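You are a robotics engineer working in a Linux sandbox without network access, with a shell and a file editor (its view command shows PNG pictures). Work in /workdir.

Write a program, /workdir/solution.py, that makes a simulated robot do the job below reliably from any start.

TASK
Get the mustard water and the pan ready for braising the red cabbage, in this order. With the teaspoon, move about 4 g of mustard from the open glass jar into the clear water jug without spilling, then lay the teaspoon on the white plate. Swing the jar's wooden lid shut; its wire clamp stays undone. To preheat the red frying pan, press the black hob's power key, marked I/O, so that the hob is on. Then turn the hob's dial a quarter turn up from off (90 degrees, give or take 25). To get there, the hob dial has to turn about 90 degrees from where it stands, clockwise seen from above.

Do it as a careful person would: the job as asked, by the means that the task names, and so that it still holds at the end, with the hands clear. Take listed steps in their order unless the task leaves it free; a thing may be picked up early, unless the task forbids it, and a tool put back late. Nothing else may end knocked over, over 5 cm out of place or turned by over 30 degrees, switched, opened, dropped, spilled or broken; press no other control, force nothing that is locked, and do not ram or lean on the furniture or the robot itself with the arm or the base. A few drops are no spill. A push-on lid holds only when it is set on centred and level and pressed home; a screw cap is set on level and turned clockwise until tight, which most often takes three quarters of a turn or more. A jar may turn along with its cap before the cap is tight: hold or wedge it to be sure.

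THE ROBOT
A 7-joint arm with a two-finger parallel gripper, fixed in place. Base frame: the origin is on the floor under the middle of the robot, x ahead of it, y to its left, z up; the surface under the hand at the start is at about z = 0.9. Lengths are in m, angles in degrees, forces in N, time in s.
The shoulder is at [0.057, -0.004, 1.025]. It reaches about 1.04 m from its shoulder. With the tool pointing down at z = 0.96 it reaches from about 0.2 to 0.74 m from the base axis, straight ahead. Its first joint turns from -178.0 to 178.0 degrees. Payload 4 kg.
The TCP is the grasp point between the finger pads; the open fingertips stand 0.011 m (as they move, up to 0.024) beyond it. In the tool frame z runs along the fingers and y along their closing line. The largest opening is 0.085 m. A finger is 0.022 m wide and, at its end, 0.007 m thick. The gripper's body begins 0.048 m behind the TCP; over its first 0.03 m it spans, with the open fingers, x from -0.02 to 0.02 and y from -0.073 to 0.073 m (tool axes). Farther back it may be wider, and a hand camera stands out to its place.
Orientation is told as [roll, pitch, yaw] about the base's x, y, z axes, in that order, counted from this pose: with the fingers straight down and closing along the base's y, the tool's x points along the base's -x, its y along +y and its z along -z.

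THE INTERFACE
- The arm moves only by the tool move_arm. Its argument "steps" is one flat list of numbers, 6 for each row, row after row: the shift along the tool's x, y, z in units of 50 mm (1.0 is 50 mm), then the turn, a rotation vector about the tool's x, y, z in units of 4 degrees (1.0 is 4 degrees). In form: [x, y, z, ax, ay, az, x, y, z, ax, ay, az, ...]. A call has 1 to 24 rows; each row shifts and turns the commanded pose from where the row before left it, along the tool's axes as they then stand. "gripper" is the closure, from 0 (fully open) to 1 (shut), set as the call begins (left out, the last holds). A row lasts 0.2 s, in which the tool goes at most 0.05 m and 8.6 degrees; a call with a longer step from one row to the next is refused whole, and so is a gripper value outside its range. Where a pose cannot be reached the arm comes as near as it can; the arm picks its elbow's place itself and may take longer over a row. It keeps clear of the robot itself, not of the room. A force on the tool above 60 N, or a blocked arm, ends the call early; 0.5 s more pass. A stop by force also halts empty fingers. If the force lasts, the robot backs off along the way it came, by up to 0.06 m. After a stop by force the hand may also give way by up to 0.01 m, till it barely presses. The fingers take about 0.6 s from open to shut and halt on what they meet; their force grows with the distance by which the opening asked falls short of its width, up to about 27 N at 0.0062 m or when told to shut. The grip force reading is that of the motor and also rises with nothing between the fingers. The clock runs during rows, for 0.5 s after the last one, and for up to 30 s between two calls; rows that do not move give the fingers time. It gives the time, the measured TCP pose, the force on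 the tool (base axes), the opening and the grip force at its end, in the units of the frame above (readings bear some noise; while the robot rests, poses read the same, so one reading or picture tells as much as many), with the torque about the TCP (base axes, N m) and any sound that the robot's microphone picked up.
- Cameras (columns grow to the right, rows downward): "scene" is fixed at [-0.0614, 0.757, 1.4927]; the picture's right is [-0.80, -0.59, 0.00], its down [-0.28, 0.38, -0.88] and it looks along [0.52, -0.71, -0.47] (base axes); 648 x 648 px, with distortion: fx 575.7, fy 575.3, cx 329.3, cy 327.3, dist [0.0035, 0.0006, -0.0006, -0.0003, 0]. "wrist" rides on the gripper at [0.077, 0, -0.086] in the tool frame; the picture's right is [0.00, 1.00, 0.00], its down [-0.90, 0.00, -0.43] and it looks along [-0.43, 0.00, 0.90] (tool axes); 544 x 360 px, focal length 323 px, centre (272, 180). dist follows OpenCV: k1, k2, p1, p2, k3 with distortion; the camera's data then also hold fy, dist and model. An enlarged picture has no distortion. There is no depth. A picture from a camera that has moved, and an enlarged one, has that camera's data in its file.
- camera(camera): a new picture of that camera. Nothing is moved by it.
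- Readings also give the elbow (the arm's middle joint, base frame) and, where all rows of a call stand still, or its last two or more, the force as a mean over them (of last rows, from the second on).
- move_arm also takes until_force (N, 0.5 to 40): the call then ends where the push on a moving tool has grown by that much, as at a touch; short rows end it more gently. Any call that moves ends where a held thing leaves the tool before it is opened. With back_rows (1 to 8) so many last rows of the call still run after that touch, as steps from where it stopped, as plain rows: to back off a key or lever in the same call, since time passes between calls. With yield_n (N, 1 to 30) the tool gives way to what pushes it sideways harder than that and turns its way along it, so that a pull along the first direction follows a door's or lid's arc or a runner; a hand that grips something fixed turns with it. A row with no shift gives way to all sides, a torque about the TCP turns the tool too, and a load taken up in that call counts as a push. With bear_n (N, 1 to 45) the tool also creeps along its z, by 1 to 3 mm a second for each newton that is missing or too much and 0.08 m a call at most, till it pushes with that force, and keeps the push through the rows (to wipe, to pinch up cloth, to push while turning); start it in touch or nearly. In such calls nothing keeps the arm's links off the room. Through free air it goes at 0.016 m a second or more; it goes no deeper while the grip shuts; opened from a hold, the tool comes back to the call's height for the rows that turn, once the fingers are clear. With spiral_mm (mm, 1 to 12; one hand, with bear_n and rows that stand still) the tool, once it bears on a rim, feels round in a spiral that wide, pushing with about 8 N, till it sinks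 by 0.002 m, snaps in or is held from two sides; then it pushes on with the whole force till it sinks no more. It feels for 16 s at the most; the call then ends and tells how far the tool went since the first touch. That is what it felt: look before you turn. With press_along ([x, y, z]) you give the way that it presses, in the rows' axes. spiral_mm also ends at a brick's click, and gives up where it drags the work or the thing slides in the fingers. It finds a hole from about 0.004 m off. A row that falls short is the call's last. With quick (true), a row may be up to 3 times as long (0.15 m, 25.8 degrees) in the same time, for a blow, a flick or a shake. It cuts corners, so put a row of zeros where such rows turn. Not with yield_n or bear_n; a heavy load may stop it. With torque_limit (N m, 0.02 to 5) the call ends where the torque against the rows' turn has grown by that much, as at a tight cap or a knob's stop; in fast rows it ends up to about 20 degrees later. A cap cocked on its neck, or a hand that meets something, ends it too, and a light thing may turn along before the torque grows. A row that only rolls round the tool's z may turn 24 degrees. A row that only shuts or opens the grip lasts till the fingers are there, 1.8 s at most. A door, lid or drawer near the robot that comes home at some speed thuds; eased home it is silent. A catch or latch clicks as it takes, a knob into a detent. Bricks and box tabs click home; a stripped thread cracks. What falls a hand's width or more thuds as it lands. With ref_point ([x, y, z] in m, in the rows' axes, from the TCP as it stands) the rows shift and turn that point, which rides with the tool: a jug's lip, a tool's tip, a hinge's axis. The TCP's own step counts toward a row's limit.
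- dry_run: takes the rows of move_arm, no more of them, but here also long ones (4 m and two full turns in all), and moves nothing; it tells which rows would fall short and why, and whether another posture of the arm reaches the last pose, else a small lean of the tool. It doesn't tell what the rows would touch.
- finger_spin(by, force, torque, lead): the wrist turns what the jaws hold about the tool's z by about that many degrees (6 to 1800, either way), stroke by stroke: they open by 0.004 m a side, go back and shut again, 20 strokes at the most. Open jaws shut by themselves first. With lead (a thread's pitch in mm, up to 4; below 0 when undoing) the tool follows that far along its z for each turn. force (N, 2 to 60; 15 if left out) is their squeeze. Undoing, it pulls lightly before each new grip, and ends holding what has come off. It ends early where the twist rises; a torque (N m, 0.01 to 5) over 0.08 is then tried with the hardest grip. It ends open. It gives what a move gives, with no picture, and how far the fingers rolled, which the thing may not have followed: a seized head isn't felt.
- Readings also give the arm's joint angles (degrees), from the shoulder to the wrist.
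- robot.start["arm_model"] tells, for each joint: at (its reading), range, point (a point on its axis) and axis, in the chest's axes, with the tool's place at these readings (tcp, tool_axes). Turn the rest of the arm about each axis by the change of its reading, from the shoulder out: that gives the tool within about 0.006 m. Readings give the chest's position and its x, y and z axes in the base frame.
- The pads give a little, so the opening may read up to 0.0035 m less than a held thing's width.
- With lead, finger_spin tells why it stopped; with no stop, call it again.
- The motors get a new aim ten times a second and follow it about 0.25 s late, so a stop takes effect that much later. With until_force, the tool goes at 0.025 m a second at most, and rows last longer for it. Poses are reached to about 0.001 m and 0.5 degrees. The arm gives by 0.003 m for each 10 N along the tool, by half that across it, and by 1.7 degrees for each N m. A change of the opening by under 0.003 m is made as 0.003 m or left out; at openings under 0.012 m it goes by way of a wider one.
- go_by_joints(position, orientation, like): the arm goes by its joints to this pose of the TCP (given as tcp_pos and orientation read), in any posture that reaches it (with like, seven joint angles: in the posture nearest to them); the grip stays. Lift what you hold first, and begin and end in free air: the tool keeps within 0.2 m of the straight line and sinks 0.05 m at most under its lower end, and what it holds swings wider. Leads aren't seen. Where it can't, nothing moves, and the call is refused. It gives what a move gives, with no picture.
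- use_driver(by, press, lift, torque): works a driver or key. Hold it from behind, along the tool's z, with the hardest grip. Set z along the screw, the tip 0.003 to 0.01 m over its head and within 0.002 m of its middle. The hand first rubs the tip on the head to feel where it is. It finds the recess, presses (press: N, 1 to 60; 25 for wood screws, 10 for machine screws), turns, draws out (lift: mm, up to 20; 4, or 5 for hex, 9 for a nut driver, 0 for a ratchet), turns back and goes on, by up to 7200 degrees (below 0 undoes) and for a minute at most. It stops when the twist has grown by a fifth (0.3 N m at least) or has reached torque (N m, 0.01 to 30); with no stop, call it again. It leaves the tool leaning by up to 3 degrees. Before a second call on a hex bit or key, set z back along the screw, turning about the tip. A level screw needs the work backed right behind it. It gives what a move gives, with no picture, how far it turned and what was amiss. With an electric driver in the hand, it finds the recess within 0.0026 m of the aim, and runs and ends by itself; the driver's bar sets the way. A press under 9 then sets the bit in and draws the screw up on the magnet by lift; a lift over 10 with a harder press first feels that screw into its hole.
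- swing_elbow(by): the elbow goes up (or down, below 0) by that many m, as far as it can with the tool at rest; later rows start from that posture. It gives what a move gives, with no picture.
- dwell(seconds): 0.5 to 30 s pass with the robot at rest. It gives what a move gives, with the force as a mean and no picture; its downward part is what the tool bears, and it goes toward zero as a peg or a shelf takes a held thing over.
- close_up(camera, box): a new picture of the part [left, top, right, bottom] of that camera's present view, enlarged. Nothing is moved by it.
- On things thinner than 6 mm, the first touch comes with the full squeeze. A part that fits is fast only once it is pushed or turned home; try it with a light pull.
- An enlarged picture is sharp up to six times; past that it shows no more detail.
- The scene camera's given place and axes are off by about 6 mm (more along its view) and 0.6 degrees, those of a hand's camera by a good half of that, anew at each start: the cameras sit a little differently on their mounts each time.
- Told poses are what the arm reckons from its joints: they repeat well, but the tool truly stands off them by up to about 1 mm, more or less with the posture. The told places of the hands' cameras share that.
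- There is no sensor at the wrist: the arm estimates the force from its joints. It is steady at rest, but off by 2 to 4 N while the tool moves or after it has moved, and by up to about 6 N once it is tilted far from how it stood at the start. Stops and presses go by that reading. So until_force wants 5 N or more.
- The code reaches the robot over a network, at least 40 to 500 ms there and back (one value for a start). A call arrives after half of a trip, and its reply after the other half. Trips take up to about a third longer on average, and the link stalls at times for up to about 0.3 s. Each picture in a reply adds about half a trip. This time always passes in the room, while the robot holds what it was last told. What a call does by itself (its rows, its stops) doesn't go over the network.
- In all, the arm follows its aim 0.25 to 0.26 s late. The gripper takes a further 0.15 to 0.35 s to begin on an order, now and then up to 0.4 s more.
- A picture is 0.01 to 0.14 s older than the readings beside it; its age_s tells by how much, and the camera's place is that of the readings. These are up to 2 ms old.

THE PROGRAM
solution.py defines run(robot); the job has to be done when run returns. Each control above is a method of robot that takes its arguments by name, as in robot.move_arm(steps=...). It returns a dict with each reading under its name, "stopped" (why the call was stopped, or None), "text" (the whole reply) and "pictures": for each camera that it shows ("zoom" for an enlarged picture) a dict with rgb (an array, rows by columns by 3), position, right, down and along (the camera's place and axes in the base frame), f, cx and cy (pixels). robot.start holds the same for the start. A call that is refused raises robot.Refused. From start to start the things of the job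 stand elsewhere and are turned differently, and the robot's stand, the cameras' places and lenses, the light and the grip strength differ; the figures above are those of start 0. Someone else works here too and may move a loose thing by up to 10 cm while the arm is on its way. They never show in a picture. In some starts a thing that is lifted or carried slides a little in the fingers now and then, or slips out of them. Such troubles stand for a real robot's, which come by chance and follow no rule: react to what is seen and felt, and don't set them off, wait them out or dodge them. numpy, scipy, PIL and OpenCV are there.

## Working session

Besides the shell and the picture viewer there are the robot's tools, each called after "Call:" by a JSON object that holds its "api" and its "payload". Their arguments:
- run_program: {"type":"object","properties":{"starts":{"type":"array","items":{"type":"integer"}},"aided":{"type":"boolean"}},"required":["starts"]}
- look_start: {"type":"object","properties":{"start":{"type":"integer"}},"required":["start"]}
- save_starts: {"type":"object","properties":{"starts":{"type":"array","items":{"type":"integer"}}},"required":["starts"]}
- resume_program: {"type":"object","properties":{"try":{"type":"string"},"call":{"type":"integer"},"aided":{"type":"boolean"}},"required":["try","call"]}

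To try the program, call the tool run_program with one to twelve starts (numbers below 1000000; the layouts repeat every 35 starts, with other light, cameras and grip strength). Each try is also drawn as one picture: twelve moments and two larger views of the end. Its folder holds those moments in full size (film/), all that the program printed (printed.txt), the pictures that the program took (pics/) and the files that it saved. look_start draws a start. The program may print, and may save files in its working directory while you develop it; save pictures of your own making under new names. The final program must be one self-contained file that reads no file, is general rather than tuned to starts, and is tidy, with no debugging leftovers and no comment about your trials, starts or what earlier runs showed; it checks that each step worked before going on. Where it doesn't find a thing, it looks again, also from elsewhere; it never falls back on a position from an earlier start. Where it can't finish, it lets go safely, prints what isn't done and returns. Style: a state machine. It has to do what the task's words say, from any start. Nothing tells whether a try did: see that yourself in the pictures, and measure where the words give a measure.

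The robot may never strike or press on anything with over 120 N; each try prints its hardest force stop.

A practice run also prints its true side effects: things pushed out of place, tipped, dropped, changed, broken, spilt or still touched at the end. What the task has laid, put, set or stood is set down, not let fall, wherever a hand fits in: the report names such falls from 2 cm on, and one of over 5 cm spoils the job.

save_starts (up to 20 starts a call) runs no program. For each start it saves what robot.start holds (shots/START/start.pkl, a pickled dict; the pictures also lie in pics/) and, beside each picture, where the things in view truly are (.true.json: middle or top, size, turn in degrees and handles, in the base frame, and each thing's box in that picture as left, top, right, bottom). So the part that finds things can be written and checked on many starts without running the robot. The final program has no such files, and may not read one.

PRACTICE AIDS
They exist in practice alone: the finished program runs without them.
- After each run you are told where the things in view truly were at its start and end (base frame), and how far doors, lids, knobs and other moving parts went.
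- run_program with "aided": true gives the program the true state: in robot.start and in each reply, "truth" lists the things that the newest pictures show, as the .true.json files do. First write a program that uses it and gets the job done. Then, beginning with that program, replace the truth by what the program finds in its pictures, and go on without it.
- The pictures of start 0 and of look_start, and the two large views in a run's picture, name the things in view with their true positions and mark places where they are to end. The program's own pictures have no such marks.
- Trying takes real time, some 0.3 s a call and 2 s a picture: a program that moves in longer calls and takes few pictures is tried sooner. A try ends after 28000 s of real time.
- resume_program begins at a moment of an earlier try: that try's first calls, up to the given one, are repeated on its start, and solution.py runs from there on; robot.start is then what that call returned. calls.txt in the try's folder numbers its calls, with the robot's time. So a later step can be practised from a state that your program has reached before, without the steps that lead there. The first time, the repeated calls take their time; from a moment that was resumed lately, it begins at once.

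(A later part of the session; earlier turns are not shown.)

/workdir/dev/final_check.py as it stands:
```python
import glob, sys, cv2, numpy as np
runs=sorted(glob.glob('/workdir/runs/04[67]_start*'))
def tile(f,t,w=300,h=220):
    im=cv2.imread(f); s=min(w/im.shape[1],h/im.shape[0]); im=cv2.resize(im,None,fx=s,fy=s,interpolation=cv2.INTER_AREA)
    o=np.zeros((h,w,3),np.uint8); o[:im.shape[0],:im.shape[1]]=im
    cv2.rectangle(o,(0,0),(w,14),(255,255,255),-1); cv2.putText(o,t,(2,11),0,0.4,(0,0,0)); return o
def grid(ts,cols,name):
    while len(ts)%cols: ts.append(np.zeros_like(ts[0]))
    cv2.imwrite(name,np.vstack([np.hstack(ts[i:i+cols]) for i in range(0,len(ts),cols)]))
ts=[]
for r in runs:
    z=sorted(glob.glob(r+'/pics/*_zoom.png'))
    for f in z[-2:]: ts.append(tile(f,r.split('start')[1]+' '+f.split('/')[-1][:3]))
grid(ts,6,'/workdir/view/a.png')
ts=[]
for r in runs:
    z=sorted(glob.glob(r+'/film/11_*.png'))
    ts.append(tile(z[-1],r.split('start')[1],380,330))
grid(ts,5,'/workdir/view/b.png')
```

Call:
{"api": "run_program", "payload": {"starts": [935679,413889,934720,272309,179845,84188,268242,473696,428811,977990,96173,739831]}}

```text
start 935679: the program ran to its end; ended at 195 s after 109 calls; force stops 0; side effects: none; picture: runs/075_start935679/film.png
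truly, at the start (base frame, m): teaspoon middle [0.368, 0.401, 0.907], turned -16.0 degrees; clip-top mustard jar middle [0.65, 0.351, 0.957], turned -76.0 degrees; water jug middle [0.357, 0.091, 0.972], turned 122.0 degrees; side plate middle [0.397, -0.272, 0.91], turned -54.0 degrees; wooden jar lid middle [0.67, 0.272, 1.022], turned to 125.0 degrees (shut 0.0, open 125.0); hob power key middle [0.587, -0.145, 0.952], slid to -0.0 (shut 0.0, open 0.002); hob dial middle [0.587, -0.335, 0.965], turned to 0.0 degrees (shut 0.0, open 235.0); linen drawer middle [0.406, -0.327, 0.768], slid to 0.0 (shut 0.0, open 0.34); red frying pan middle [0.746, -0.339, 0.995], turned -108.0 degrees
truly, at the end (base frame, m): teaspoon middle [0.399, -0.271, 0.913], turned 60.0 degrees; clip-top mustard jar middle [0.65, 0.351, 0.957], turned -76.0 degrees; water jug middle [0.357, 0.091, 0.972], turned 122.0 degrees; side plate middle [0.397, -0.272, 0.91], turned -54.0 degrees; wooden jar lid middle [0.65, 0.35, 1.021], turned to -0.0 degrees (shut 0.0, open 125.0); hob power key middle [0.587, -0.145, 0.952], slid to -0.0 (shut 0.0, open 0.002); hob dial middle [0.587, -0.335, 0.965], turned to 89.9 degrees (shut 0.0, open 235.0); red frying pan middle [0.746, -0.339, 0.995], turned -108.0 degrees; glass hob middle [0.735, -0.25, 0.926], turned -90.0 degrees; silicone turner middle [0.647, -0.015, 0.908], turned 180.0 degrees; linen drawer middle [0.406, -0.327, 0.768], slid to 0.0 (shut 0.0, open 0.34); red cabbage shred middle [0.913, -0.009, 0.954], turned -123.0 degrees
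truly, parts that move: wooden jar lid turns from 0 (shut) to 125 (open) degrees: 125 at the start, -0 to 125 on the way, -0 at the end; hob power key slides from 0 (shut) to 2 (open) mm: -0 at the start, -0 to 0.9 on the way, -0 at the end; hob dial turns from 0 (shut) to 235 (open) degrees: 0 at the start, 0 to 90.2 on the way, 89.9 at the end; linen drawer slides from 0 (shut) to 340 (open) mm: 0 at the start, 0 to 0 on the way, 0 at the end; wire clamp lever turns from 0 (shut) to 155 (open) degrees: 155 at the start, 153.2 to 155 on the way, 153.2 at the end; wire clamp bow slides from 0 (shut) to 9 (open) mm: -0 at the start, -0 to -0 on the way, -0 at the end; wire clamp loop turns from 0 (shut) to 235 (open) degrees: 235 at the start, 235 to 235 on the way, 235 at the end; utensil drawer slides from 0 (shut) to 340 (open) mm: 0 at the start, 0 to 0 on the way, 0 at the end
All done.

start 413889: the program ran to its end; ended at 238 s after 128 calls; force stops 0; side effects: none; picture: runs/075_start413889/film.png
truly, at the start (base frame, m): teaspoon middle [0.27, 0.29, 0.907], turned 101.0 degrees; clip-top mustard jar middle [0.65, 0.351, 0.957], turned -76.0 degrees; water jug middle [0.34, 0.099, 0.972], turned -19.0 degrees; side plate middle [0.425, -0.316, 0.91], turned 177.0 degrees; wooden jar lid middle [0.67, 0.272, 1.022], turned to 125.0 degrees (shut 0.0, open 125.0); hob power key middle [0.587, -0.145, 0.952], slid to -0.0 (shut 0.0, open 0.002); hob dial middle [0.587, -0.335, 0.965], turned to 0.0 degrees (shut 0.0, open 235.0); silicone turner middle [0.647, -0.015, 0.908], turned 180.0 degrees
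truly, at the end (base frame, m): teaspoon middle [0.428, -0.317, 0.913], turned 20.0 degrees; clip-top mustard jar middle [0.65, 0.351, 0.957], turned -76.0 degrees; water jug middle [0.34, 0.099, 0.972], turned -19.0 degrees; side plate middle [0.425, -0.316, 0.91], turned 177.0 degrees; wooden jar lid middle [0.65, 0.35, 1.021], turned to -0.0 degrees (shut 0.0, open 125.0); hob power key middle [0.587, -0.145, 0.952], slid to -0.0 (shut 0.0, open 0.002); hob dial middle [0.587, -0.335, 0.965], turned to 89.5 degrees (shut 0.0, open 235.0); red frying pan middle [0.746, -0.339, 0.995], turned -108.0 degrees; glass hob middle [0.735, -0.25, 0.926], turned -90.0 degrees; silicone turner middle [0.647, -0.015, 0.908], turned 180.0 degrees
truly, parts that move: wooden jar lid turns from 0 (shut) to 125 (open) degrees: 125 at the start, -0 to 125 on the way, -0 at the end; hob power key slides from 0 (shut) to 2 (open) mm: -0 at the start, -0 to 1 on the way, -0 at the end; hob dial turns from 0 (shut) to 235 (open) degrees: 0 at the start, 0 to 89.6 on the way, 89.5 at the end; wire clamp lever turns from 0 (shut) to 155 (open) degrees: 155 at the start, 153 to 155 on the way, 153 at the end; wire clamp bow slides from 0 (shut) to 9 (open) mm: -0 at the start, -0 to -0 on the way, -0 at the end; wire clamp loop turns from 0 (shut) to 235 (open) degrees: 235 at the start, 235 to 235 on the way, 235 at the end
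All done.

start 934720: the program ran to its end; ended at 289 s after 131 calls; force stops 0; side effects: none; picture: runs/075_start934720/film.png
truly, at the start (base frame, m): teaspoon middle [0.343, 0.405, 0.907], turned 142.0 degrees; clip-top mustard jar middle [0.65, 0.351, 0.957], turned -76.0 degrees; water jug middle [0.327, 0.206, 0.972], turned -13.0 degrees; side plate middle [0.393, -0.252, 0.91], turned 13.0 degrees; wooden jar lid middle [0.67, 0.272, 1.022], turned to 125.0 degrees (shut 0.0, open 125.0); hob power key middle [0.587, -0.145, 0.952], slid to -0.0 (shut 0.0, open 0.002); hob dial middle [0.587, -0.335, 0.965], turned to 0.0 degrees (shut 0.0, open 235.0); silicone turner middle [0.647, -0.015, 0.908], turned 180.0 degrees
truly, at the end (base frame, m): teaspoon middle [0.392, -0.252, 0.913], turned 60.0 degrees; clip-top mustard jar middle [0.65, 0.351, 0.957], turned -76.0 degrees; water jug middle [0.327, 0.206, 0.972], turned -13.0 degrees; side plate middle [0.393, -0.252, 0.91], turned 13.0 degrees; wooden jar lid middle [0.65, 0.35, 1.021], turned to -0.0 degrees (shut 0.0, open 125.0); hob power key middle [0.587, -0.145, 0.952], slid to -0.0 (shut 0.0, open 0.002); hob dial middle [0.587, -0.335, 0.965], turned to 90.0 degrees (shut 0.0, open 235.0); red frying pan middle [0.746, -0.339, 0.995], turned -108.0 degrees; glass hob middle [0.735, -0.25, 0.926], turned -90.0 degrees; silicone turner middle [0.647, -0.015, 0.908], turned 180.0 degrees; linen drawer middle [0.406, -0.327, 0.768], slid to 0.0 (shut 0.0, open 0.34); red cabbage shred middle [0.913, -0.009, 0.954], turned -123.0 degrees
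truly, parts that move: wooden jar lid turns from 0 (shut) to 125 (open) degrees: 125 at the start, -0 to 125 on the way, -0 at the end; hob power key slides from 0 (shut) to 2 (open) mm: -0 at the start, -0 to 0.8 on the way, -0 at the end; hob dial turns from 0 (shut) to 235 (open) degrees: 0 at the start, 0 to 90 on the way, 90 at the end; wire clamp lever turns from 0 (shut) to 155 (open) degrees: 155 at the start, 154.2 to 155 on the way, 154.2 at the end; wire clamp bow slides from 0 (shut) to 9 (open) mm: -0 at the start, -0 to -0 on the way, -0 at the end; wire clamp loop turns from 0 (shut) to 235 (open) degrees: 235 at the start, 235 to 235 on the way, 235 at the end; utensil drawer slides from 0 (shut) to 340 (open) mm: 0 at the start, 0 to 0 on the way, 0 at the end; linen drawer slides from 0 (shut) to 340 (open) mm: 0 at the start, 0 to 0 on the way, 0 at the end
All done.

start 272309: the program ran to its end; ended at 297 s after 149 calls; force stops 0; side effects: none; picture: runs/075_start272309/film.png
truly, at the start (base frame, m): teaspoon middle [0.406, 0.401, 0.907], turned 96.0 degrees; clip-top mustard jar middle [0.65, 0.351, 0.957], turned -76.0 degrees; water jug middle [0.366, 0.105, 0.972], turned -94.0 degrees; side plate middle [0.371, -0.192, 0.91], turned 174.0 degrees; wooden jar lid middle [0.67, 0.272, 1.022], turned to 125.0 degrees (shut 0.0, open 125.0); hob power key middle [0.587, -0.145, 0.952], slid to -0.0 (shut 0.0, open 0.002); hob dial middle [0.587, -0.335, 0.965], turned to 0.0 degrees (shut 0.0, open 235.0); silicone turner middle [0.647, -0.015, 0.908], turned 180.0 degrees
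truly, at the end (base frame, m): teaspoon middle [0.371, -0.193, 0.913], turned 70.0 degrees; clip-top mustard jar middle [0.65, 0.351, 0.957], turned -76.0 degrees; water jug middle [0.366, 0.105, 0.972], turned -94.0 degrees; side plate middle [0.371, -0.192, 0.91], turned 174.0 degrees; wooden jar lid middle [0.65, 0.35, 1.021], turned to -0.0 degrees (shut 0.0, open 125.0); hob power key middle [0.587, -0.145, 0.952], slid to -0.0 (shut 0.0, open 0.002); hob dial middle [0.587, -0.335, 0.965], turned to 89.8 degrees (shut 0.0, open 235.0); red frying pan middle [0.746, -0.339, 0.995], turned -108.0 degrees; glass hob middle [0.735, -0.25, 0.926], turned -90.0 degrees; silicone turner middle [0.647, -0.015, 0.908], turned 180.0 degrees
truly, parts that move: wooden jar lid turns from 0 (shut) to 125 (open) degrees: 125 at the start, -0 to 125 on the way, -0 at the end; hob power key slides from 0 (shut) to 2 (open) mm: -0 at the start, -0 to 0.9 on the way, -0 at the end; hob dial turns from 0 (shut) to 235 (open) degrees: 0 at the start, 0 to 89.8 on the way, 89.8 at the end; wire clamp lever turns from 0 (shut) to 155 (open) degrees: 155 at the start, 153.5 to 155 on the way, 153.5 at the end; wire clamp bow slides from 0 (shut) to 9 (open) mm: -0 at the start, -0 to -0 on the way, -0 at the end; wire clamp loop turns from 0 (shut) to 235 (open) degrees: 235 at the start, 235 to 235 on the way, 235 at the end
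turn_spoon: the teaspoon is not where it was
take_spoon: the teaspoon is not where it was
All done.

start 179845: the program ran to its end; ended at 230 s after 127 calls; force stops 0; side effects: none; picture: runs/075_start179845/film.png
truly, at the start (base frame, m): teaspoon middle [0.393, 0.441, 0.907], turned -129.0 degrees; clip-top mustard jar middle [0.65, 0.301, 0.957], turned -76.0 degrees; water jug middle [0.349, 0.042, 0.972], turned -13.0 degrees; side plate middle [0.398, -0.223, 0.91], turned 7.0 degrees; wooden jar lid middle [0.67, 0.222, 1.022], turned to 125.0 degrees (shut 0.0, open 125.0); hob power key middle [0.587, -0.195, 0.952], slid to -0.0 (shut 0.0, open 0.002); hob dial middle [0.587, -0.385, 0.965], turned to 0.0 degrees (shut 0.0, open 235.0)
truly, at the end (base frame, m): teaspoon middle [0.397, -0.224, 0.913], turned 60.0 degrees; clip-top mustard jar middle [0.65, 0.301, 0.957], turned -76.0 degrees; water jug middle [0.349, 0.042, 0.972], turned -13.0 degrees; side plate middle [0.398, -0.223, 0.91], turned 7.0 degrees; wooden jar lid middle [0.65, 0.3, 1.021], turned to -0.0 degrees (shut 0.0, open 125.0); hob power key middle [0.587, -0.195, 0.952], slid to -0.0 (shut 0.0, open 0.002); hob dial middle [0.587, -0.385, 0.965], turned to 90.3 degrees (shut 0.0, open 235.0); red frying pan middle [0.746, -0.389, 0.995], turned -108.0 degrees; glass hob middle [0.735, -0.3, 0.926], turned -90.0 degrees; silicone turner middle [0.647, -0.065, 0.908], turned 180.0 degrees; red cabbage shred middle [0.913, -0.059, 0.954], turned -123.0 degrees
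truly, parts that move: wooden jar lid turns from 0 (shut) to 125 (open) degrees: 125 at the start, -0 to 125 on the way, -0 at the end; hob power key slides from 0 (shut) to 2 (open) mm: -0 at the start, -0 to 0.9 on the way, -0 at the end; hob dial turns from 0 (shut) to 235 (open) degrees: 0 at the start, 0 to 90.3 on the way, 90.3 at the end; wire clamp lever turns from 0 (shut) to 155 (open) degrees: 155 at the start, 153.6 to 155 on the way, 153.6 at the end; wire clamp bow slides from 0 (shut) to 9 (open) mm: -0 at the start, -0 to -0 on the way, -0 at the end; wire clamp loop turns from 0 (shut) to 235 (open) degrees: 235 at the start, 235 to 235 on the way, 235 at the end
All done.

start 84188: the program ran to its end; ended at 269 s after 130 calls; force stops 0; side effects: none; picture: runs/075_start84188/film.png
truly, at the start (base frame, m): teaspoon middle [0.442, 0.438, 0.907], turned 131.0 degrees; clip-top mustard jar middle [0.7, 0.451, 0.957], turned -76.0 degrees; water jug middle [0.344, 0.25, 0.972], turned -99.0 degrees; side plate middle [0.472, -0.204, 0.91], turned -84.0 degrees; wooden jar lid middle [0.72, 0.372, 1.022], turned to 125.0 degrees (shut 0.0, open 125.0); hob power key middle [0.637, -0.045, 0.952], slid to -0.0 (shut 0.0, open 0.002); hob dial middle [0.637, -0.235, 0.965], turned to 0.0 degrees (shut 0.0, open 235.0)
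truly, at the end (base frame, m): teaspoon middle [0.472, -0.203, 0.913], turned 60.0 degrees; clip-top mustard jar middle [0.7, 0.451, 0.957], turned -76.0 degrees; water jug middle [0.344, 0.25, 0.972], turned -99.0 degrees; side plate middle [0.472, -0.204, 0.91], turned -84.0 degrees; wooden jar lid middle [0.7, 0.45, 1.021], turned to -0.0 degrees (shut 0.0, open 125.0); hob power key middle [0.637, -0.045, 0.952], slid to -0.0 (shut 0.0, open 0.002); hob dial middle [0.637, -0.235, 0.965], turned to 90.6 degrees (shut 0.0, open 235.0); red frying pan middle [0.796, -0.239, 0.995], turned -108.0 degrees; glass hob middle [0.785, -0.15, 0.926], turned -90.0 degrees; silicone turner middle [0.698, 0.085, 0.908], turned 180.0 degrees
truly, parts that move: wooden jar lid turns from 0 (shut) to 125 (open) degrees: 125 at the start, -0 to 125 on the way, -0 at the end; hob power key slides from 0 (shut) to 2 (open) mm: -0 at the start, -0 to 0.9 on the way, -0 at the end; hob dial turns from 0 (shut) to 235 (open) degrees: 0 at the start, 0 to 90.6 on the way, 90.6 at the end; wire clamp lever turns from 0 (shut) to 155 (open) degrees: 155 at the start, 153.6 to 155 on the way, 153.6 at the end; wire clamp loop turns from 0 (shut) to 235 (open) degrees: 235 at the start, 235 to 235 on the way, 235 at the end; wire clamp bow slides from 0 (shut) to 9 (open) mm: -0 at the start, -0 to -0 on the way, -0 at the end
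All done.

start 268242: the program ran to its end; ended at 266 s after 134 calls; force stops 0; side effects: none; picture: runs/075_start268242/film.png
truly, at the start (base frame, m): teaspoon middle [0.296, 0.474, 0.907], turned -48.0 degrees; clip-top mustard jar middle [0.65, 0.351, 0.957], turned -76.0 degrees; water jug middle [0.316, 0.108, 0.972], turned -161.0 degrees; side plate middle [0.348, -0.113, 0.91], turned -90.0 degrees; wooden jar lid middle [0.67, 0.272, 1.022], turned to 125.0 degrees (shut 0.0, open 125.0); hob power key middle [0.587, -0.145, 0.952], slid to -0.0 (shut 0.0, open 0.002); hob dial middle [0.587, -0.335, 0.965], turned to 0.0 degrees (shut 0.0, open 235.0); heap of mustard middle [0.595, 0.294, 0.927]; little mustard dish middle [0.595, 0.293, 0.918], turned -92.0 degrees
truly, at the end (base frame, m): teaspoon middle [0.348, -0.113, 0.913], turned 80.0 degrees; clip-top mustard jar middle [0.65, 0.351, 0.957], turned -76.0 degrees; water jug middle [0.316, 0.108, 0.972], turned -161.0 degrees; side plate middle [0.348, -0.113, 0.91], turned -90.0 degrees; wooden jar lid middle [0.65, 0.35, 1.021], turned to -0.0 degrees (shut 0.0, open 125.0); hob power key middle [0.587, -0.145, 0.952], slid to -0.0 (shut 0.0, open 0.002); hob dial middle [0.587, -0.335, 0.965], turned to 89.5 degrees (shut 0.0, open 235.0); red frying pan middle [0.746, -0.339, 0.995], turned -108.0 degrees; glass hob middle [0.735, -0.25, 0.926], turned -90.0 degrees; silicone turner middle [0.647, -0.015, 0.908], turned -180.0 degrees; linen drawer middle [0.406, -0.327, 0.768], slid to 0.0 (shut 0.0, open 0.34); red cabbage shred middle [0.913, -0.009, 0.954], turned -123.0 degrees
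truly, parts that move: wooden jar lid turns from 0 (shut) to 125 (open) degrees: 125 at the start, -0 to 125 on the way, -0 at the end; hob power key slides from 0 (shut) to 2 (open) mm: -0 at the start, -0 to 0.9 on the way, -0 at the end; hob dial turns from 0 (shut) to 235 (open) degrees: 0 at the start, 0 to 89.5 on the way, 89.5 at the end; wire clamp lever turns from 0 (shut) to 155 (open) degrees: 155 at the start, 153.5 to 155 on the way, 153.5 at the end; wire clamp bow slides from 0 (shut) to 9 (open) mm: -0 at the start, -0 to -0 on the way, -0 at the end; wire clamp loop turns from 0 (shut) to 235 (open) degrees: 235 at the start, 235 to 235 on the way, 235 at the end; utensil drawer slides from 0 (shut) to 340 (open) mm: 0 at the start, 0 to 0 on the way, 0 at the end; linen drawer slides from 0 (shut) to 340 (open) mm: 0 at the start, 0 to 0 on the way, 0 at the end
All done.

start 473696: the program ran to its end; ended at 285 s after 137 calls; force stops 0; side effects: none; picture: runs/075_start473696/film.png
truly, at the start (base frame, m): teaspoon middle [0.299, 0.5, 0.907], turned -66.0 degrees; clip-top mustard jar middle [0.65, 0.401, 0.957], turned -76.0 degrees; water jug middle [0.318, 0.043, 0.972], turned -23.0 degrees; side plate middle [0.364, -0.321, 0.91], turned 33.0 degrees; wooden jar lid middle [0.67, 0.322, 1.022], turned to 125.0 degrees (shut 0.0, open 125.0); hob power key middle [0.587, -0.095, 0.952], slid to -0.0 (shut 0.0, open 0.002); hob dial middle [0.587, -0.285, 0.965], turned to 0.0 degrees (shut 0.0, open 235.0)
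truly, at the end (base frame, m): teaspoon middle [0.363, -0.322, 0.913], turned 50.0 degrees; clip-top mustard jar middle [0.65, 0.401, 0.957], turned -76.0 degrees; water jug middle [0.318, 0.043, 0.972], turned -23.0 degrees; side plate middle [0.364, -0.321, 0.91], turned 33.0 degrees; wooden jar lid middle [0.65, 0.399, 1.021], turned to -0.0 degrees (shut 0.0, open 125.0); hob power key middle [0.587, -0.095, 0.952], slid to -0.0 (shut 0.0, open 0.002); hob dial middle [0.587, -0.285, 0.965], turned to 90.2 degrees (shut 0.0, open 235.0); red frying pan middle [0.746, -0.289, 0.995], turned -108.0 degrees; glass hob middle [0.735, -0.2, 0.926], turned -90.0 degrees; silicone turner middle [0.648, 0.035, 0.908], turned 180.0 degrees
truly, parts that move: wooden jar lid turns from 0 (shut) to 125 (open) degrees: 125 at the start, -0 to 125 on the way, -0 at the end; hob power key slides from 0 (shut) to 2 (open) mm: -0 at the start, -0 to 0.9 on the way, -0 at the end; hob dial turns from 0 (shut) to 235 (open) degrees: 0 at the start, 0 to 90.2 on the way, 90.2 at the end; wire clamp lever turns from 0 (shut) to 155 (open) degrees: 155 at the start, 153.7 to 155 on the way, 153.7 at the end; wire clamp loop turns from 0 (shut) to 235 (open) degrees: 235 at the start, 235 to 235 on the way, 235 at the end; wire clamp bow slides from 0 (shut) to 9 (open) mm: -0 at the start, -0 to -0 on the way, -0 at the end
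All done.

start 428811: the program ran to its end; ended at 204 s after 110 calls; force stops 0; side effects: none; picture: runs/075_start428811/film.png
truly, at the start (base frame, m): teaspoon middle [0.246, 0.509, 0.907], turned 129.0 degrees; clip-top mustard jar middle [0.65, 0.351, 0.957], turned -76.0 degrees; water jug middle [0.346, 0.049, 0.972], turned 167.0 degrees; side plate middle [0.362, -0.224, 0.91], turned 35.0 degrees; wooden jar lid middle [0.67, 0.272, 1.022], turned to 125.0 degrees (shut 0.0, open 125.0); hob power key middle [0.587, -0.145, 0.952], slid to -0.0 (shut 0.0, open 0.002); hob dial middle [0.587, -0.335, 0.965], turned to 0.0 degrees (shut 0.0, open 235.0); silicone turner middle [0.647, -0.015, 0.908], turned -180.0 degrees
truly, at the end (base frame, m): teaspoon middle [0.36, -0.226, 0.913], turned 60.0 degrees; clip-top mustard jar middle [0.65, 0.351, 0.957], turned -75.0 degrees; water jug middle [0.346, 0.049, 0.972], turned 167.0 degrees; side plate middle [0.362, -0.224, 0.91], turned 35.0 degrees; wooden jar lid middle [0.65, 0.35, 1.021], turned to -0.0 degrees (shut 0.0, open 125.0); hob power key middle [0.587, -0.145, 0.952], slid to -0.0 (shut 0.0, open 0.002); hob dial middle [0.587, -0.335, 0.965], turned to 90.1 degrees (shut 0.0, open 235.0); red frying pan middle [0.746, -0.339, 0.995], turned -108.0 degrees; glass hob middle [0.735, -0.25, 0.926], turned -90.0 degrees; silicone turner middle [0.647, -0.015, 0.908], turned -180.0 degrees; red cabbage shred middle [0.913, -0.009, 0.954], turned -123.0 degrees
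truly, parts that move: wooden jar lid turns from 0 (shut) to 125 (open) degrees: 125 at the start, -0 to 125 on the way, -0 at the end; hob power key slides from 0 (shut) to 2 (open) mm: -0 at the start, -0 to 0.9 on the way, -0 at the end; hob dial turns from 0 (shut) to 235 (open) degrees: 0 at the start, 0 to 90.1 on the way, 90.1 at the end; wire clamp lever turns from 0 (shut) to 155 (open) degrees: 155 at the start, 153.1 to 155 on the way, 153.1 at the end; wire clamp loop turns from 0 (shut) to 235 (open) degrees: 235 at the start, 235 to 235 on the way, 235 at the end; wire clamp bow slides from 0 (shut) to 9 (open) mm: -0 at the start, -0 to -0 on the way, -0 at the end
All done.

start 977990: the program ran to its end; ended at 425 s after 197 calls; force stops 0; side effects: none; picture: runs/075_start977990/film.png
truly, at the start (base frame, m): teaspoon middle [0.42, 0.221, 0.907], turned 161.0 degrees; clip-top mustard jar middle [0.7, 0.301, 0.957], turned -76.0 degrees; water jug middle [0.418, 0.048, 0.972], turned -10.0 degrees; side plate middle [0.42, -0.336, 0.91], turned -141.0 degrees; wooden jar lid middle [0.72, 0.222, 1.022], turned to 125.0 degrees (shut 0.0, open 125.0); hob power key middle [0.637, -0.195, 0.952], slid to -0.0 (shut 0.0, open 0.002); hob dial middle [0.637, -0.385, 0.965], turned to 0.0 degrees (shut 0.0, open 235.0); heap of mustard middle [0.645, 0.244, 0.927]; little mustard dish middle [0.645, 0.243, 0.918], turned -92.0 degrees; frankfurter sausage middle [0.7, 0.197, 0.927]; hot dog bun middle [0.706, 0.19, 0.931]
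truly, at the end (base frame, m): teaspoon middle [0.419, -0.333, 0.913], turned 40.0 degrees; clip-top mustard jar middle [0.7, 0.301, 0.957], turned -76.0 degrees; water jug middle [0.418, 0.048, 0.972], turned -10.0 degrees; side plate middle [0.42, -0.336, 0.91], turned -141.0 degrees; wooden jar lid middle [0.7, 0.3, 1.021], turned to -0.0 degrees (shut 0.0, open 125.0); hob power key middle [0.637, -0.195, 0.952], slid to -0.0 (shut 0.0, open 0.002); hob dial middle [0.637, -0.385, 0.965], turned to 90.0 degrees (shut 0.0, open 235.0); red frying pan middle [0.796, -0.389, 0.995], turned -108.0 degrees; glass hob middle [0.785, -0.3, 0.926], turned -90.0 degrees; silicone turner middle [0.697, -0.065, 0.908], turned 180.0 degrees; red cabbage shred middle [0.963, -0.059, 0.954], turned -123.0 degrees
truly, parts that move: wooden jar lid turns from 0 (shut) to 125 (open) degrees: 125 at the start, -0 to 125 on the way, -0 at the end; hob power key slides from 0 (shut) to 2 (open) mm: -0 at the start, -0 to 0.9 on the way, -0 at the end; hob dial turns from 0 (shut) to 235 (open) degrees: 0 at the start, 0 to 90 on the way, 90 at the end; wire clamp lever turns from 0 (shut) to 155 (open) degrees: 155 at the start, 153.4 to 155 on the way, 153.4 at the end; wire clamp loop turns from 0 (shut) to 235 (open) degrees: 235 at the start, 235 to 235 on the way, 235 at the end; wire clamp bow slides from 0 (shut) to 9 (open) mm: -0 at the start, -0 to -0 on the way, -0 at the end
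turn_spoon: the teaspoon is not where it was
turn_spoon: the arm did not get there: stopped in row 5: the held thing left the tool; the commanded pose is now the measured one
turn_spoon: the arm did not get there: stopped in row 5: the held thing left the tool; the commanded pose is now the measured one
turn_spoon: the teaspoon is not where it was
turn_spoon: the teaspoon is not where it was
All done.

start 96173: the program ran to its end; ended at 274 s after 133 calls; force stops 0; side effects: none; picture: runs/075_start96173/film.png
truly, at the start (base frame, m): teaspoon middle [0.35, 0.578, 0.907], turned 137.0 degrees; clip-top mustard jar middle [0.65, 0.401, 0.957], turned -76.0 degrees; water jug middle [0.339, 0.214, 0.972], turned 128.0 degrees; side plate middle [0.42, -0.171, 0.91], turned -91.0 degrees; wooden jar lid middle [0.67, 0.322, 1.022], turned to 125.0 degrees (shut 0.0, open 125.0); hob power key middle [0.587, -0.095, 0.952], slid to -0.0 (shut 0.0, open 0.002); hob dial middle [0.587, -0.285, 0.965], turned to 0.0 degrees (shut 0.0, open 235.0)
truly, at the end (base frame, m): teaspoon middle [0.419, -0.171, 0.913], turned 70.0 degrees; clip-top mustard jar middle [0.65, 0.401, 0.957], turned -76.0 degrees; water jug middle [0.339, 0.214, 0.972], turned 128.0 degrees; side plate middle [0.42, -0.171, 0.91], turned -91.0 degrees; wooden jar lid middle [0.65, 0.4, 1.021], turned to -0.0 degrees (shut 0.0, open 125.0); hob power key middle [0.587, -0.095, 0.952], slid to -0.0 (shut 0.0, open 0.002); hob dial middle [0.587, -0.285, 0.965], turned to 89.7 degrees (shut 0.0, open 235.0); red frying pan middle [0.746, -0.289, 0.995], turned -108.0 degrees; glass hob middle [0.735, -0.2, 0.926], turned -90.0 degrees; silicone turner middle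 [0.648, 0.035, 0.908], turned 180.0 degrees; linen drawer middle [0.406, -0.277, 0.768], slid to 0.0 (shut 0.0, open 0.34)
truly, parts that move: wooden jar lid turns from 0 (shut) to 125 (open) degrees: 125 at the start, -0 to 125 on the way, -0 at the end; hob power key slides from 0 (shut) to 2 (open) mm: -0 at the start, -0 to 0.9 on the way, -0 at the end; hob dial turns from 0 (shut) to 235 (open) degrees: 0 at the start, 0 to 89.7 on the way, 89.7 at the end; wire clamp lever turns from 0 (shut) to 155 (open) degrees: 155 at the start, 153.5 to 155 on the way, 153.5 at the end; wire clamp loop turns from 0 (shut) to 235 (open) degrees: 235 at the start, 235 to 235 on the way, 235 at the end; wire clamp bow slides from 0 (shut) to 9 (open) mm: -0 at the start, -0 to -0 on the way, -0 at the end; utensil drawer slides from 0 (shut) to 340 (open) mm: 0 at the start, 0 to 0 on the way, 0 at the end; linen drawer slides from 0 (shut) to 340 (open) mm: 0 at the start, 0 to 0 on the way, 0 at the end
All done.

start 739831: the program ran to its end; ended at 247 s after 127 calls; force stops 0; side effects: none; picture: runs/075_start739831/film.png
truly, at the start (base frame, m): teaspoon middle [0.329, 0.429, 0.907], turned 22.0 degrees; clip-top mustard jar middle [0.65, 0.351, 0.957], turned -76.0 degrees; water jug middle [0.32, 0.128, 0.972], turned -171.0 degrees; side plate middle [0.38, -0.205, 0.91], turned -172.0 degrees; wooden jar lid middle [0.67, 0.272, 1.022], turned to 125.0 degrees (shut 0.0, open 125.0); hob power key middle [0.587, -0.145, 0.952], slid to -0.0 (shut 0.0, open 0.002); hob dial middle [0.587, -0.335, 0.965], turned to 0.0 degrees (shut 0.0, open 235.0)
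truly, at the end (base frame, m): teaspoon middle [0.381, -0.206, 0.913], turned -129.0 degrees; clip-top mustard jar middle [0.65, 0.351, 0.957], turned -76.0 degrees; water jug middle [0.32, 0.128, 0.972], turned -171.0 degrees; side plate middle [0.38, -0.205, 0.91], turned -172.0 degrees; wooden jar lid middle [0.65, 0.35, 1.021], turned to -0.0 degrees (shut 0.0, open 125.0); hob power key middle [0.587, -0.145, 0.952], slid to -0.0 (shut 0.0, open 0.002); hob dial middle [0.587, -0.335, 0.965], turned to 89.9 degrees (shut 0.0, open 235.0); red frying pan middle [0.746, -0.339, 0.995], turned -108.0 degrees; glass hob middle [0.735, -0.25, 0.926], turned -90.0 degrees; silicone turner middle [0.647, -0.015, 0.908], turned -180.0 degrees
truly, parts that move: wooden jar lid turns from 0 (shut) to 125 (open) degrees: 125 at the start, -0 to 125 on the way, -0 at the end; hob power key slides from 0 (shut) to 2 (open) mm: -0 at the start, -0 to 1 on the way, -0 at the end; hob dial turns from 0 (shut) to 235 (open) degrees: 0 at the start, 0 to 90 on the way, 89.9 at the end; wire clamp lever turns from 0 (shut) to 155 (open) degrees: 155 at the start, 153.9 to 155 on the way, 153.9 at the end; wire clamp loop turns from 0 (shut) to 235 (open) degrees: 235 at the start, 235 to 235 on the way, 235 at the end; wire clamp bow slides from 0 (shut) to 9 (open) mm: -0 at the start, -0 to -0 on the way, -0 at the end
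All done.
```

```bash
cd /workdir && for i in 2 3 4 5 6 7 8 9 10 11; do echo "=== $i"; cat dev/final_check$i.py; done | head -150; ls runs/075_start935679 runs/075_start935679/film; ls runs/075_start935679/pics | grep png | tr '\n' ' '
```

```text
=== 2
exec(open('/workdir/dev/final_check.py').read().split("ts=[]")[0])
ts=[]
for n in ['046_start31','047_start194238','047_start422792','047_start490285','047_start497723','047_start783102']:
    z=sorted(glob.glob('/workdir/runs/%s/film/*.png'%n))
    for f in (z[0],z[-1]):
        im=cv2.imread(f); h,w=im.shape[:2]; im=im[int(h*.3):int(h*.9),int(w*.35):int(w*.85)]
        cv2.imwrite('/tmp/t.png',im); ts.append(tile('/tmp/t.png',n+' '+f.split('/')[-1],440,330))
grid(ts,4,'/workdir/view/a.png')
=== 3
exec(open('/workdir/dev/final_check.py').read().split("ts=[]")[0])
import json
for r in runs:
    calls=[l.split() for l in open(r+'/calls.txt') if l[0].isdigit()]
    kinds=[c[3] for c in calls]
    cu=[i for i,k in enumerate(kinds) if k=='close_up']
    z=sorted(glob.glob(r+'/pics/*_zoom.png'))
    after=[cu.index(i) for i in cu if kinds[i-1]=='dwell']
    print(r[14:],len(cu),len(z),[z[a].split('/')[-1][:3] for a in after] if len(cu)==len(z) else '?')
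=== 4
import sys; sys.path.insert(0,'/workdir/dev'); sys.path.insert(0,'/workdir')
exec(open('/workdir/dev/final_check.py').read().split("ts=[]")[0])
import json, solution as S
from solution import *
def picview(f,tint):
    j=json.load(open(f[:-4]+'.json')); rgb=cv2.imread(f)[:,:,::-1].copy()
    eye=Pose(vec(*j['position']),np.array([j['right'],j['down'],j['along']]).T); U,_,W=np.linalg.svd(eye.R); eye=Pose(eye.p,U@W)
    pic=dict(rgb=rgb,f=j['f'],cx=j['cx'],cy=j['cy']); tool=eye@MOUNT.inverse()
    return wrist_view(pic,tool,0.008,MOUNT,tint),tool
ts=[]
for r in runs:
    calls=[l.split() for l in open(r+'/calls.txt') if l[0].isdigit()]
    kinds=[c[3] for c in calls]
    cu=[i for i,k in enumerate(kinds) if k=='close_up']
    z=sorted(glob.glob(r+'/pics/*_zoom.png'))
    after=[cu.index(i) for i in cu if kinds[i-1]=='dwell']
    full,empty=after[-2],after[-1]
    for k,t in ((full,'scooped'),(full+1,'over jug'),(empty,'poured')):
        ts.append(tile(z[k],r.split('start')[1]+' '+t,310,215))
grid(ts[:27],6,'/workdir/view/a.png'); grid(ts[27:],6,'/workdir/view/b.png')
=== 5
exec(open('/workdir/dev/final_check4.py').read().split("ts=[]\nfor r in runs:\n    calls")[0])
np.random.seed(0)
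def measure(f,tint,hold=None):
    v,tool=picview(f,tint)
    if hold is None:
        sp=lying(vec(0,0,0),0)
        opts=[]
        for lean in (60,65,70):
            for s in (0,8,16,-8):
                h=hand(LOWER_CORNER,sp.apply(SCOOP_GRIP+vec(s*MM,0,0)),0,lean).inverse()@sp
                opts.append(fit_held_spoon(v,tool,h))
        hold=best_of(opts)[1]
    s,hold=fit_held_spoon(v,tool,hold)
    sp=tool@hold
    return s,hold,mustard_in_bowl(v,sp),np.degrees(np.arcsin(-sp.R[2,0])),np.degrees(np.arcsin(sp.R[2,1]))
def one(r):
    calls=[l.split() for l in open(r+'/calls.txt') if l[0].isdigit()]
    kinds=[c[3] for c in calls]
    cu=[i for i,k in enumerate(kinds) if k=='close_up']
    z=sorted(glob.glob(r+'/pics/*_zoom.png'))
    after=[cu.index(i) for i in cu if kinds[i-1]=='dwell']
    full,empty=after[-2],after[-1]
    tint=counter_tint([cv2.imread(g)[:,:,::-1] for g in sorted(glob.glob(r+'/pics/*_wrist.png'))[1:7]])
    a=measure(z[full],tint); b=measure(z[full+1],tint,a[1]); c=measure(z[empty],tint,b[1])
    return '%7s  scooped %.2f g (fit %.2f pitch %.1f) | over jug %.2f g (fit %.2f pitch %.1f roll %.1f) | poured %.2f (fit %.2f)'%(r.split('start')[1],a[2],a[0],a[3],b[2],b[0],b[3],b[4],c[2],c[0])
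if __name__=='__main__':
    from multiprocessing import Pool
    for l in Pool(4).map(one,runs): print(l)
=== 6
exec(open('/workdir/dev/final_check.py').read().split("ts=[]")[0])
r='/workdir/runs/047_start196401'
fs=sorted(glob.glob(r+'/pics/*.png'))
print([f.split('/')[-1] for f in fs])
sel=[f for f in fs if 80<=int(f.split('/')[-1][:3])<=100]
grid([tile(f,f.split('/')[-1],620,420) for f in sel[:9]],3,'/workdir/view/a.png')
=== 7
exec(open('/workdir/dev/final_check.py').read().split("ts=[]")[0])
ts=[]
for n in ['046_start32','047_start196401','047_start497723','047_start913469','047_start490285','046_start33']:
    r='/workdir/runs/'+n
    calls=[l.split() for l in open(r+'/calls.txt') if l[0].isdigit()]
    kinds=[c[3] for c in calls]
    cu=[i for i,k in enumerate(kinds) if k=='close_up']
    z=sorted(glob.glob(r+'/pics/*_zoom.png'))
    after=[cu.index(i) for i in cu if kinds[i-1]=='dwell']
    full=after[-2]
    print(n,[' '.join(c) for c in calls[cu[full]-1:cu[full+1]+1]])
    for k in (full,full+1):
        im=cv2.imread(z[k]); h,w=im.shape[:2]; im=im[int(h*.12):int(h*.68),int(w*.34):int(w*.66)]
        im=cv2.resize(im,None,fx=2.6,fy=2.6,interpolation=cv2.INTER_CUBIC)
        cv2.imwrite('/tmp/t.png',im); ts.append(tile('/tmp/t.png',n+' '+z[k].split('/')[-1],440,480))
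grid(ts,4,'/workdir/view/a.png')
=== 8
exec(open('/workdir/dev/final_check.py').read().split("ts=[]")[0])
import json
for r in runs:
    calls=[l.split() for l in open(r+'/calls.txt') if l[0].isdigit()]
    kinds=[c[3] for c in calls]
    cu=[i for i,k in enumerate(kinds) if k=='close_up']
    z=sorted(glob.glob(r+'/pics/*_zoom.png'))
    after=[cu.index(i) for i in cu if kinds[i-1]=='dwell']
    full=after[-2]
    a,b=[json.load(open(z[k][:-4]+'.json')) for k in (full,full+1)]
    yaw=lambda j: np.degrees(np.arctan2(j['along'][1],j['along'][0]))
    print('%7s'%r.split('start')[1],'call',calls[cu[full]][0],np.diff([float(c[1]) for c in calls[cu[full]:cu[full+1]+1]]).round(1),'dist %.2f'%np.linalg.norm(np.subtract(a['position'],b['position'])),'yaw %.0f -> %.0f'%(yaw(a),yaw(b)),a['position'],b['position'])
=== 9
exec(open('/workdir/dev/final_check.py').read().split("ts=[]")[0])
r=sys.argv[1]
fs=sorted(glob.glob(r+'/pics/*.png'))
print([f.split('/')[-1] for f in fs])
w=[f for f in fs if 'wrist' in f][-4:]
grid([cv2.resize(tile(f,f.split('/')[-1],544,360),None,fx=1.7,fy=1.7,interpolation=cv2.INTER_CUBIC) for f in w],2,'/workdir/view/a.png')
ts=[]
for f in [f for f in fs if 'zoom' in f][-11:]:
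    im=cv2.imread(f); h,w=im.shape[:2]; im=im[int(h*.12):int(h*.68),int(w*.34):int(w*.66)]
    im=cv2.resize(im,None,fx=2,fy=2,interpolation=cv2.INTER_CUBIC)
    cv2.imwrite('/tmp/t.png',im); ts.append(tile('/tmp/t.png',f.split('/')[-1],300,350))
grid(ts,6,'/workdir/view/b.png')
=== 10
exec(open('/workdir/dev/final_check.py').read().split("ts=[]")[0])
ts=[]
for r in ['049_start913469','050_start497723','051_start32']:
    fs=sorted(glob.glob('/workdir/runs/%s/pics/*.png'%r))[-3:]
    ts+=[tile(f,r+' '+f.split('/')[-1],620,420) for f in fs]
grid(ts,3,'/workdir/view/a.png')
=== 11
import sys; sys.path.insert(0,'/workdir/dev'); sys.path.insert(0,'/workdir')
exec(open('/workdir/dev/final_check.py').read().split("ts=[]")[0])
import json
r='/workdir/runs/046_start33'; P=np.array([0.596,0.297,0.925]); ts=[]
for f in sorted(glob.glob(r+'/pics/*.png')):
    j=json.load(open(f[:-4]+'.json')) 
    if 'position' not in j: continue
    d=P-j['position']; z=d@j['along']
    if z<0.05: continue
    F=j.get('f',j.get('fx')); u=j['cx']+F*(d@j['right'])/z; v=j['cy']+F*(d@j['down'])/z
    im=cv2.imread(f); h,w=im.shape[:2]
    if not(10<u<w-10 and 10<v<h-10): continue
    s=int(F*0.14/z); c=cv2.getRectSubPix(im,(s,s),(u,v)); cv2.imwrite('/tmp/t.png',cv2.resize(c,(300,300),interpolation=cv2.INTER_CUBIC))
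    ts.append(tile('/tmp/t.png',f.split('/')[-1],300,300))
grid(ts,6,'/workdir/view/a.png')
runs/075_start935679:
calls.txt
film
film.png
pics
printed.txt
solution.py

runs/075_start935679/film:
00_0s.png
01_17s.png
02_47s.png
03_60s.png
04_72s.png
05_85s.png
06_104s.png
07_119s.png
08_134s.png
09_152s.png
10_181s.png
11_195s.png
000_scene.png 000_wrist.png 005_wrist.png 007_wrist.png 011_wrist.png 013_wrist.png 016_wrist.png 018_wrist.png 021_wrist.png 023_wrist.png 024_zoom.png 027_wrist.png 028_zoom.png 031_zoom.png 038_zoom.png 042_zoom.png 043_zoom.png 046_zoom.png 047_zoom.png 055_zoom.png 059_zoom.png 060_wrist.png 064_zoom.png 071_zoom.png 072_wrist.png 074_zoom.png 075_wrist.png 085_wrist.png 086_zoom.png 091_wrist.png 092_zoom.png 095_zoom.png 103_zoom.png 106_wrist.png 107_zoom.png 109_wrist.png 116_wrist.png 117_zoom.png 118_zoom.png 120_wrist.png 131_wrist.png 132_zoom.png 133_zoom.png 
```

```bash
cd /workdir && sed 's/04\[67\]_start/075_start/' dev/final_check.py > dev/fc75.py && python3 dev/fc75.py && ls -la view/a.png view/b.png
```

```text
-rw-r--r-- 1 agent agent 1650283 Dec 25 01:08 view/a.png
-rw-r--r-- 1 agent agent 1015776 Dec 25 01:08 view/b.png
```

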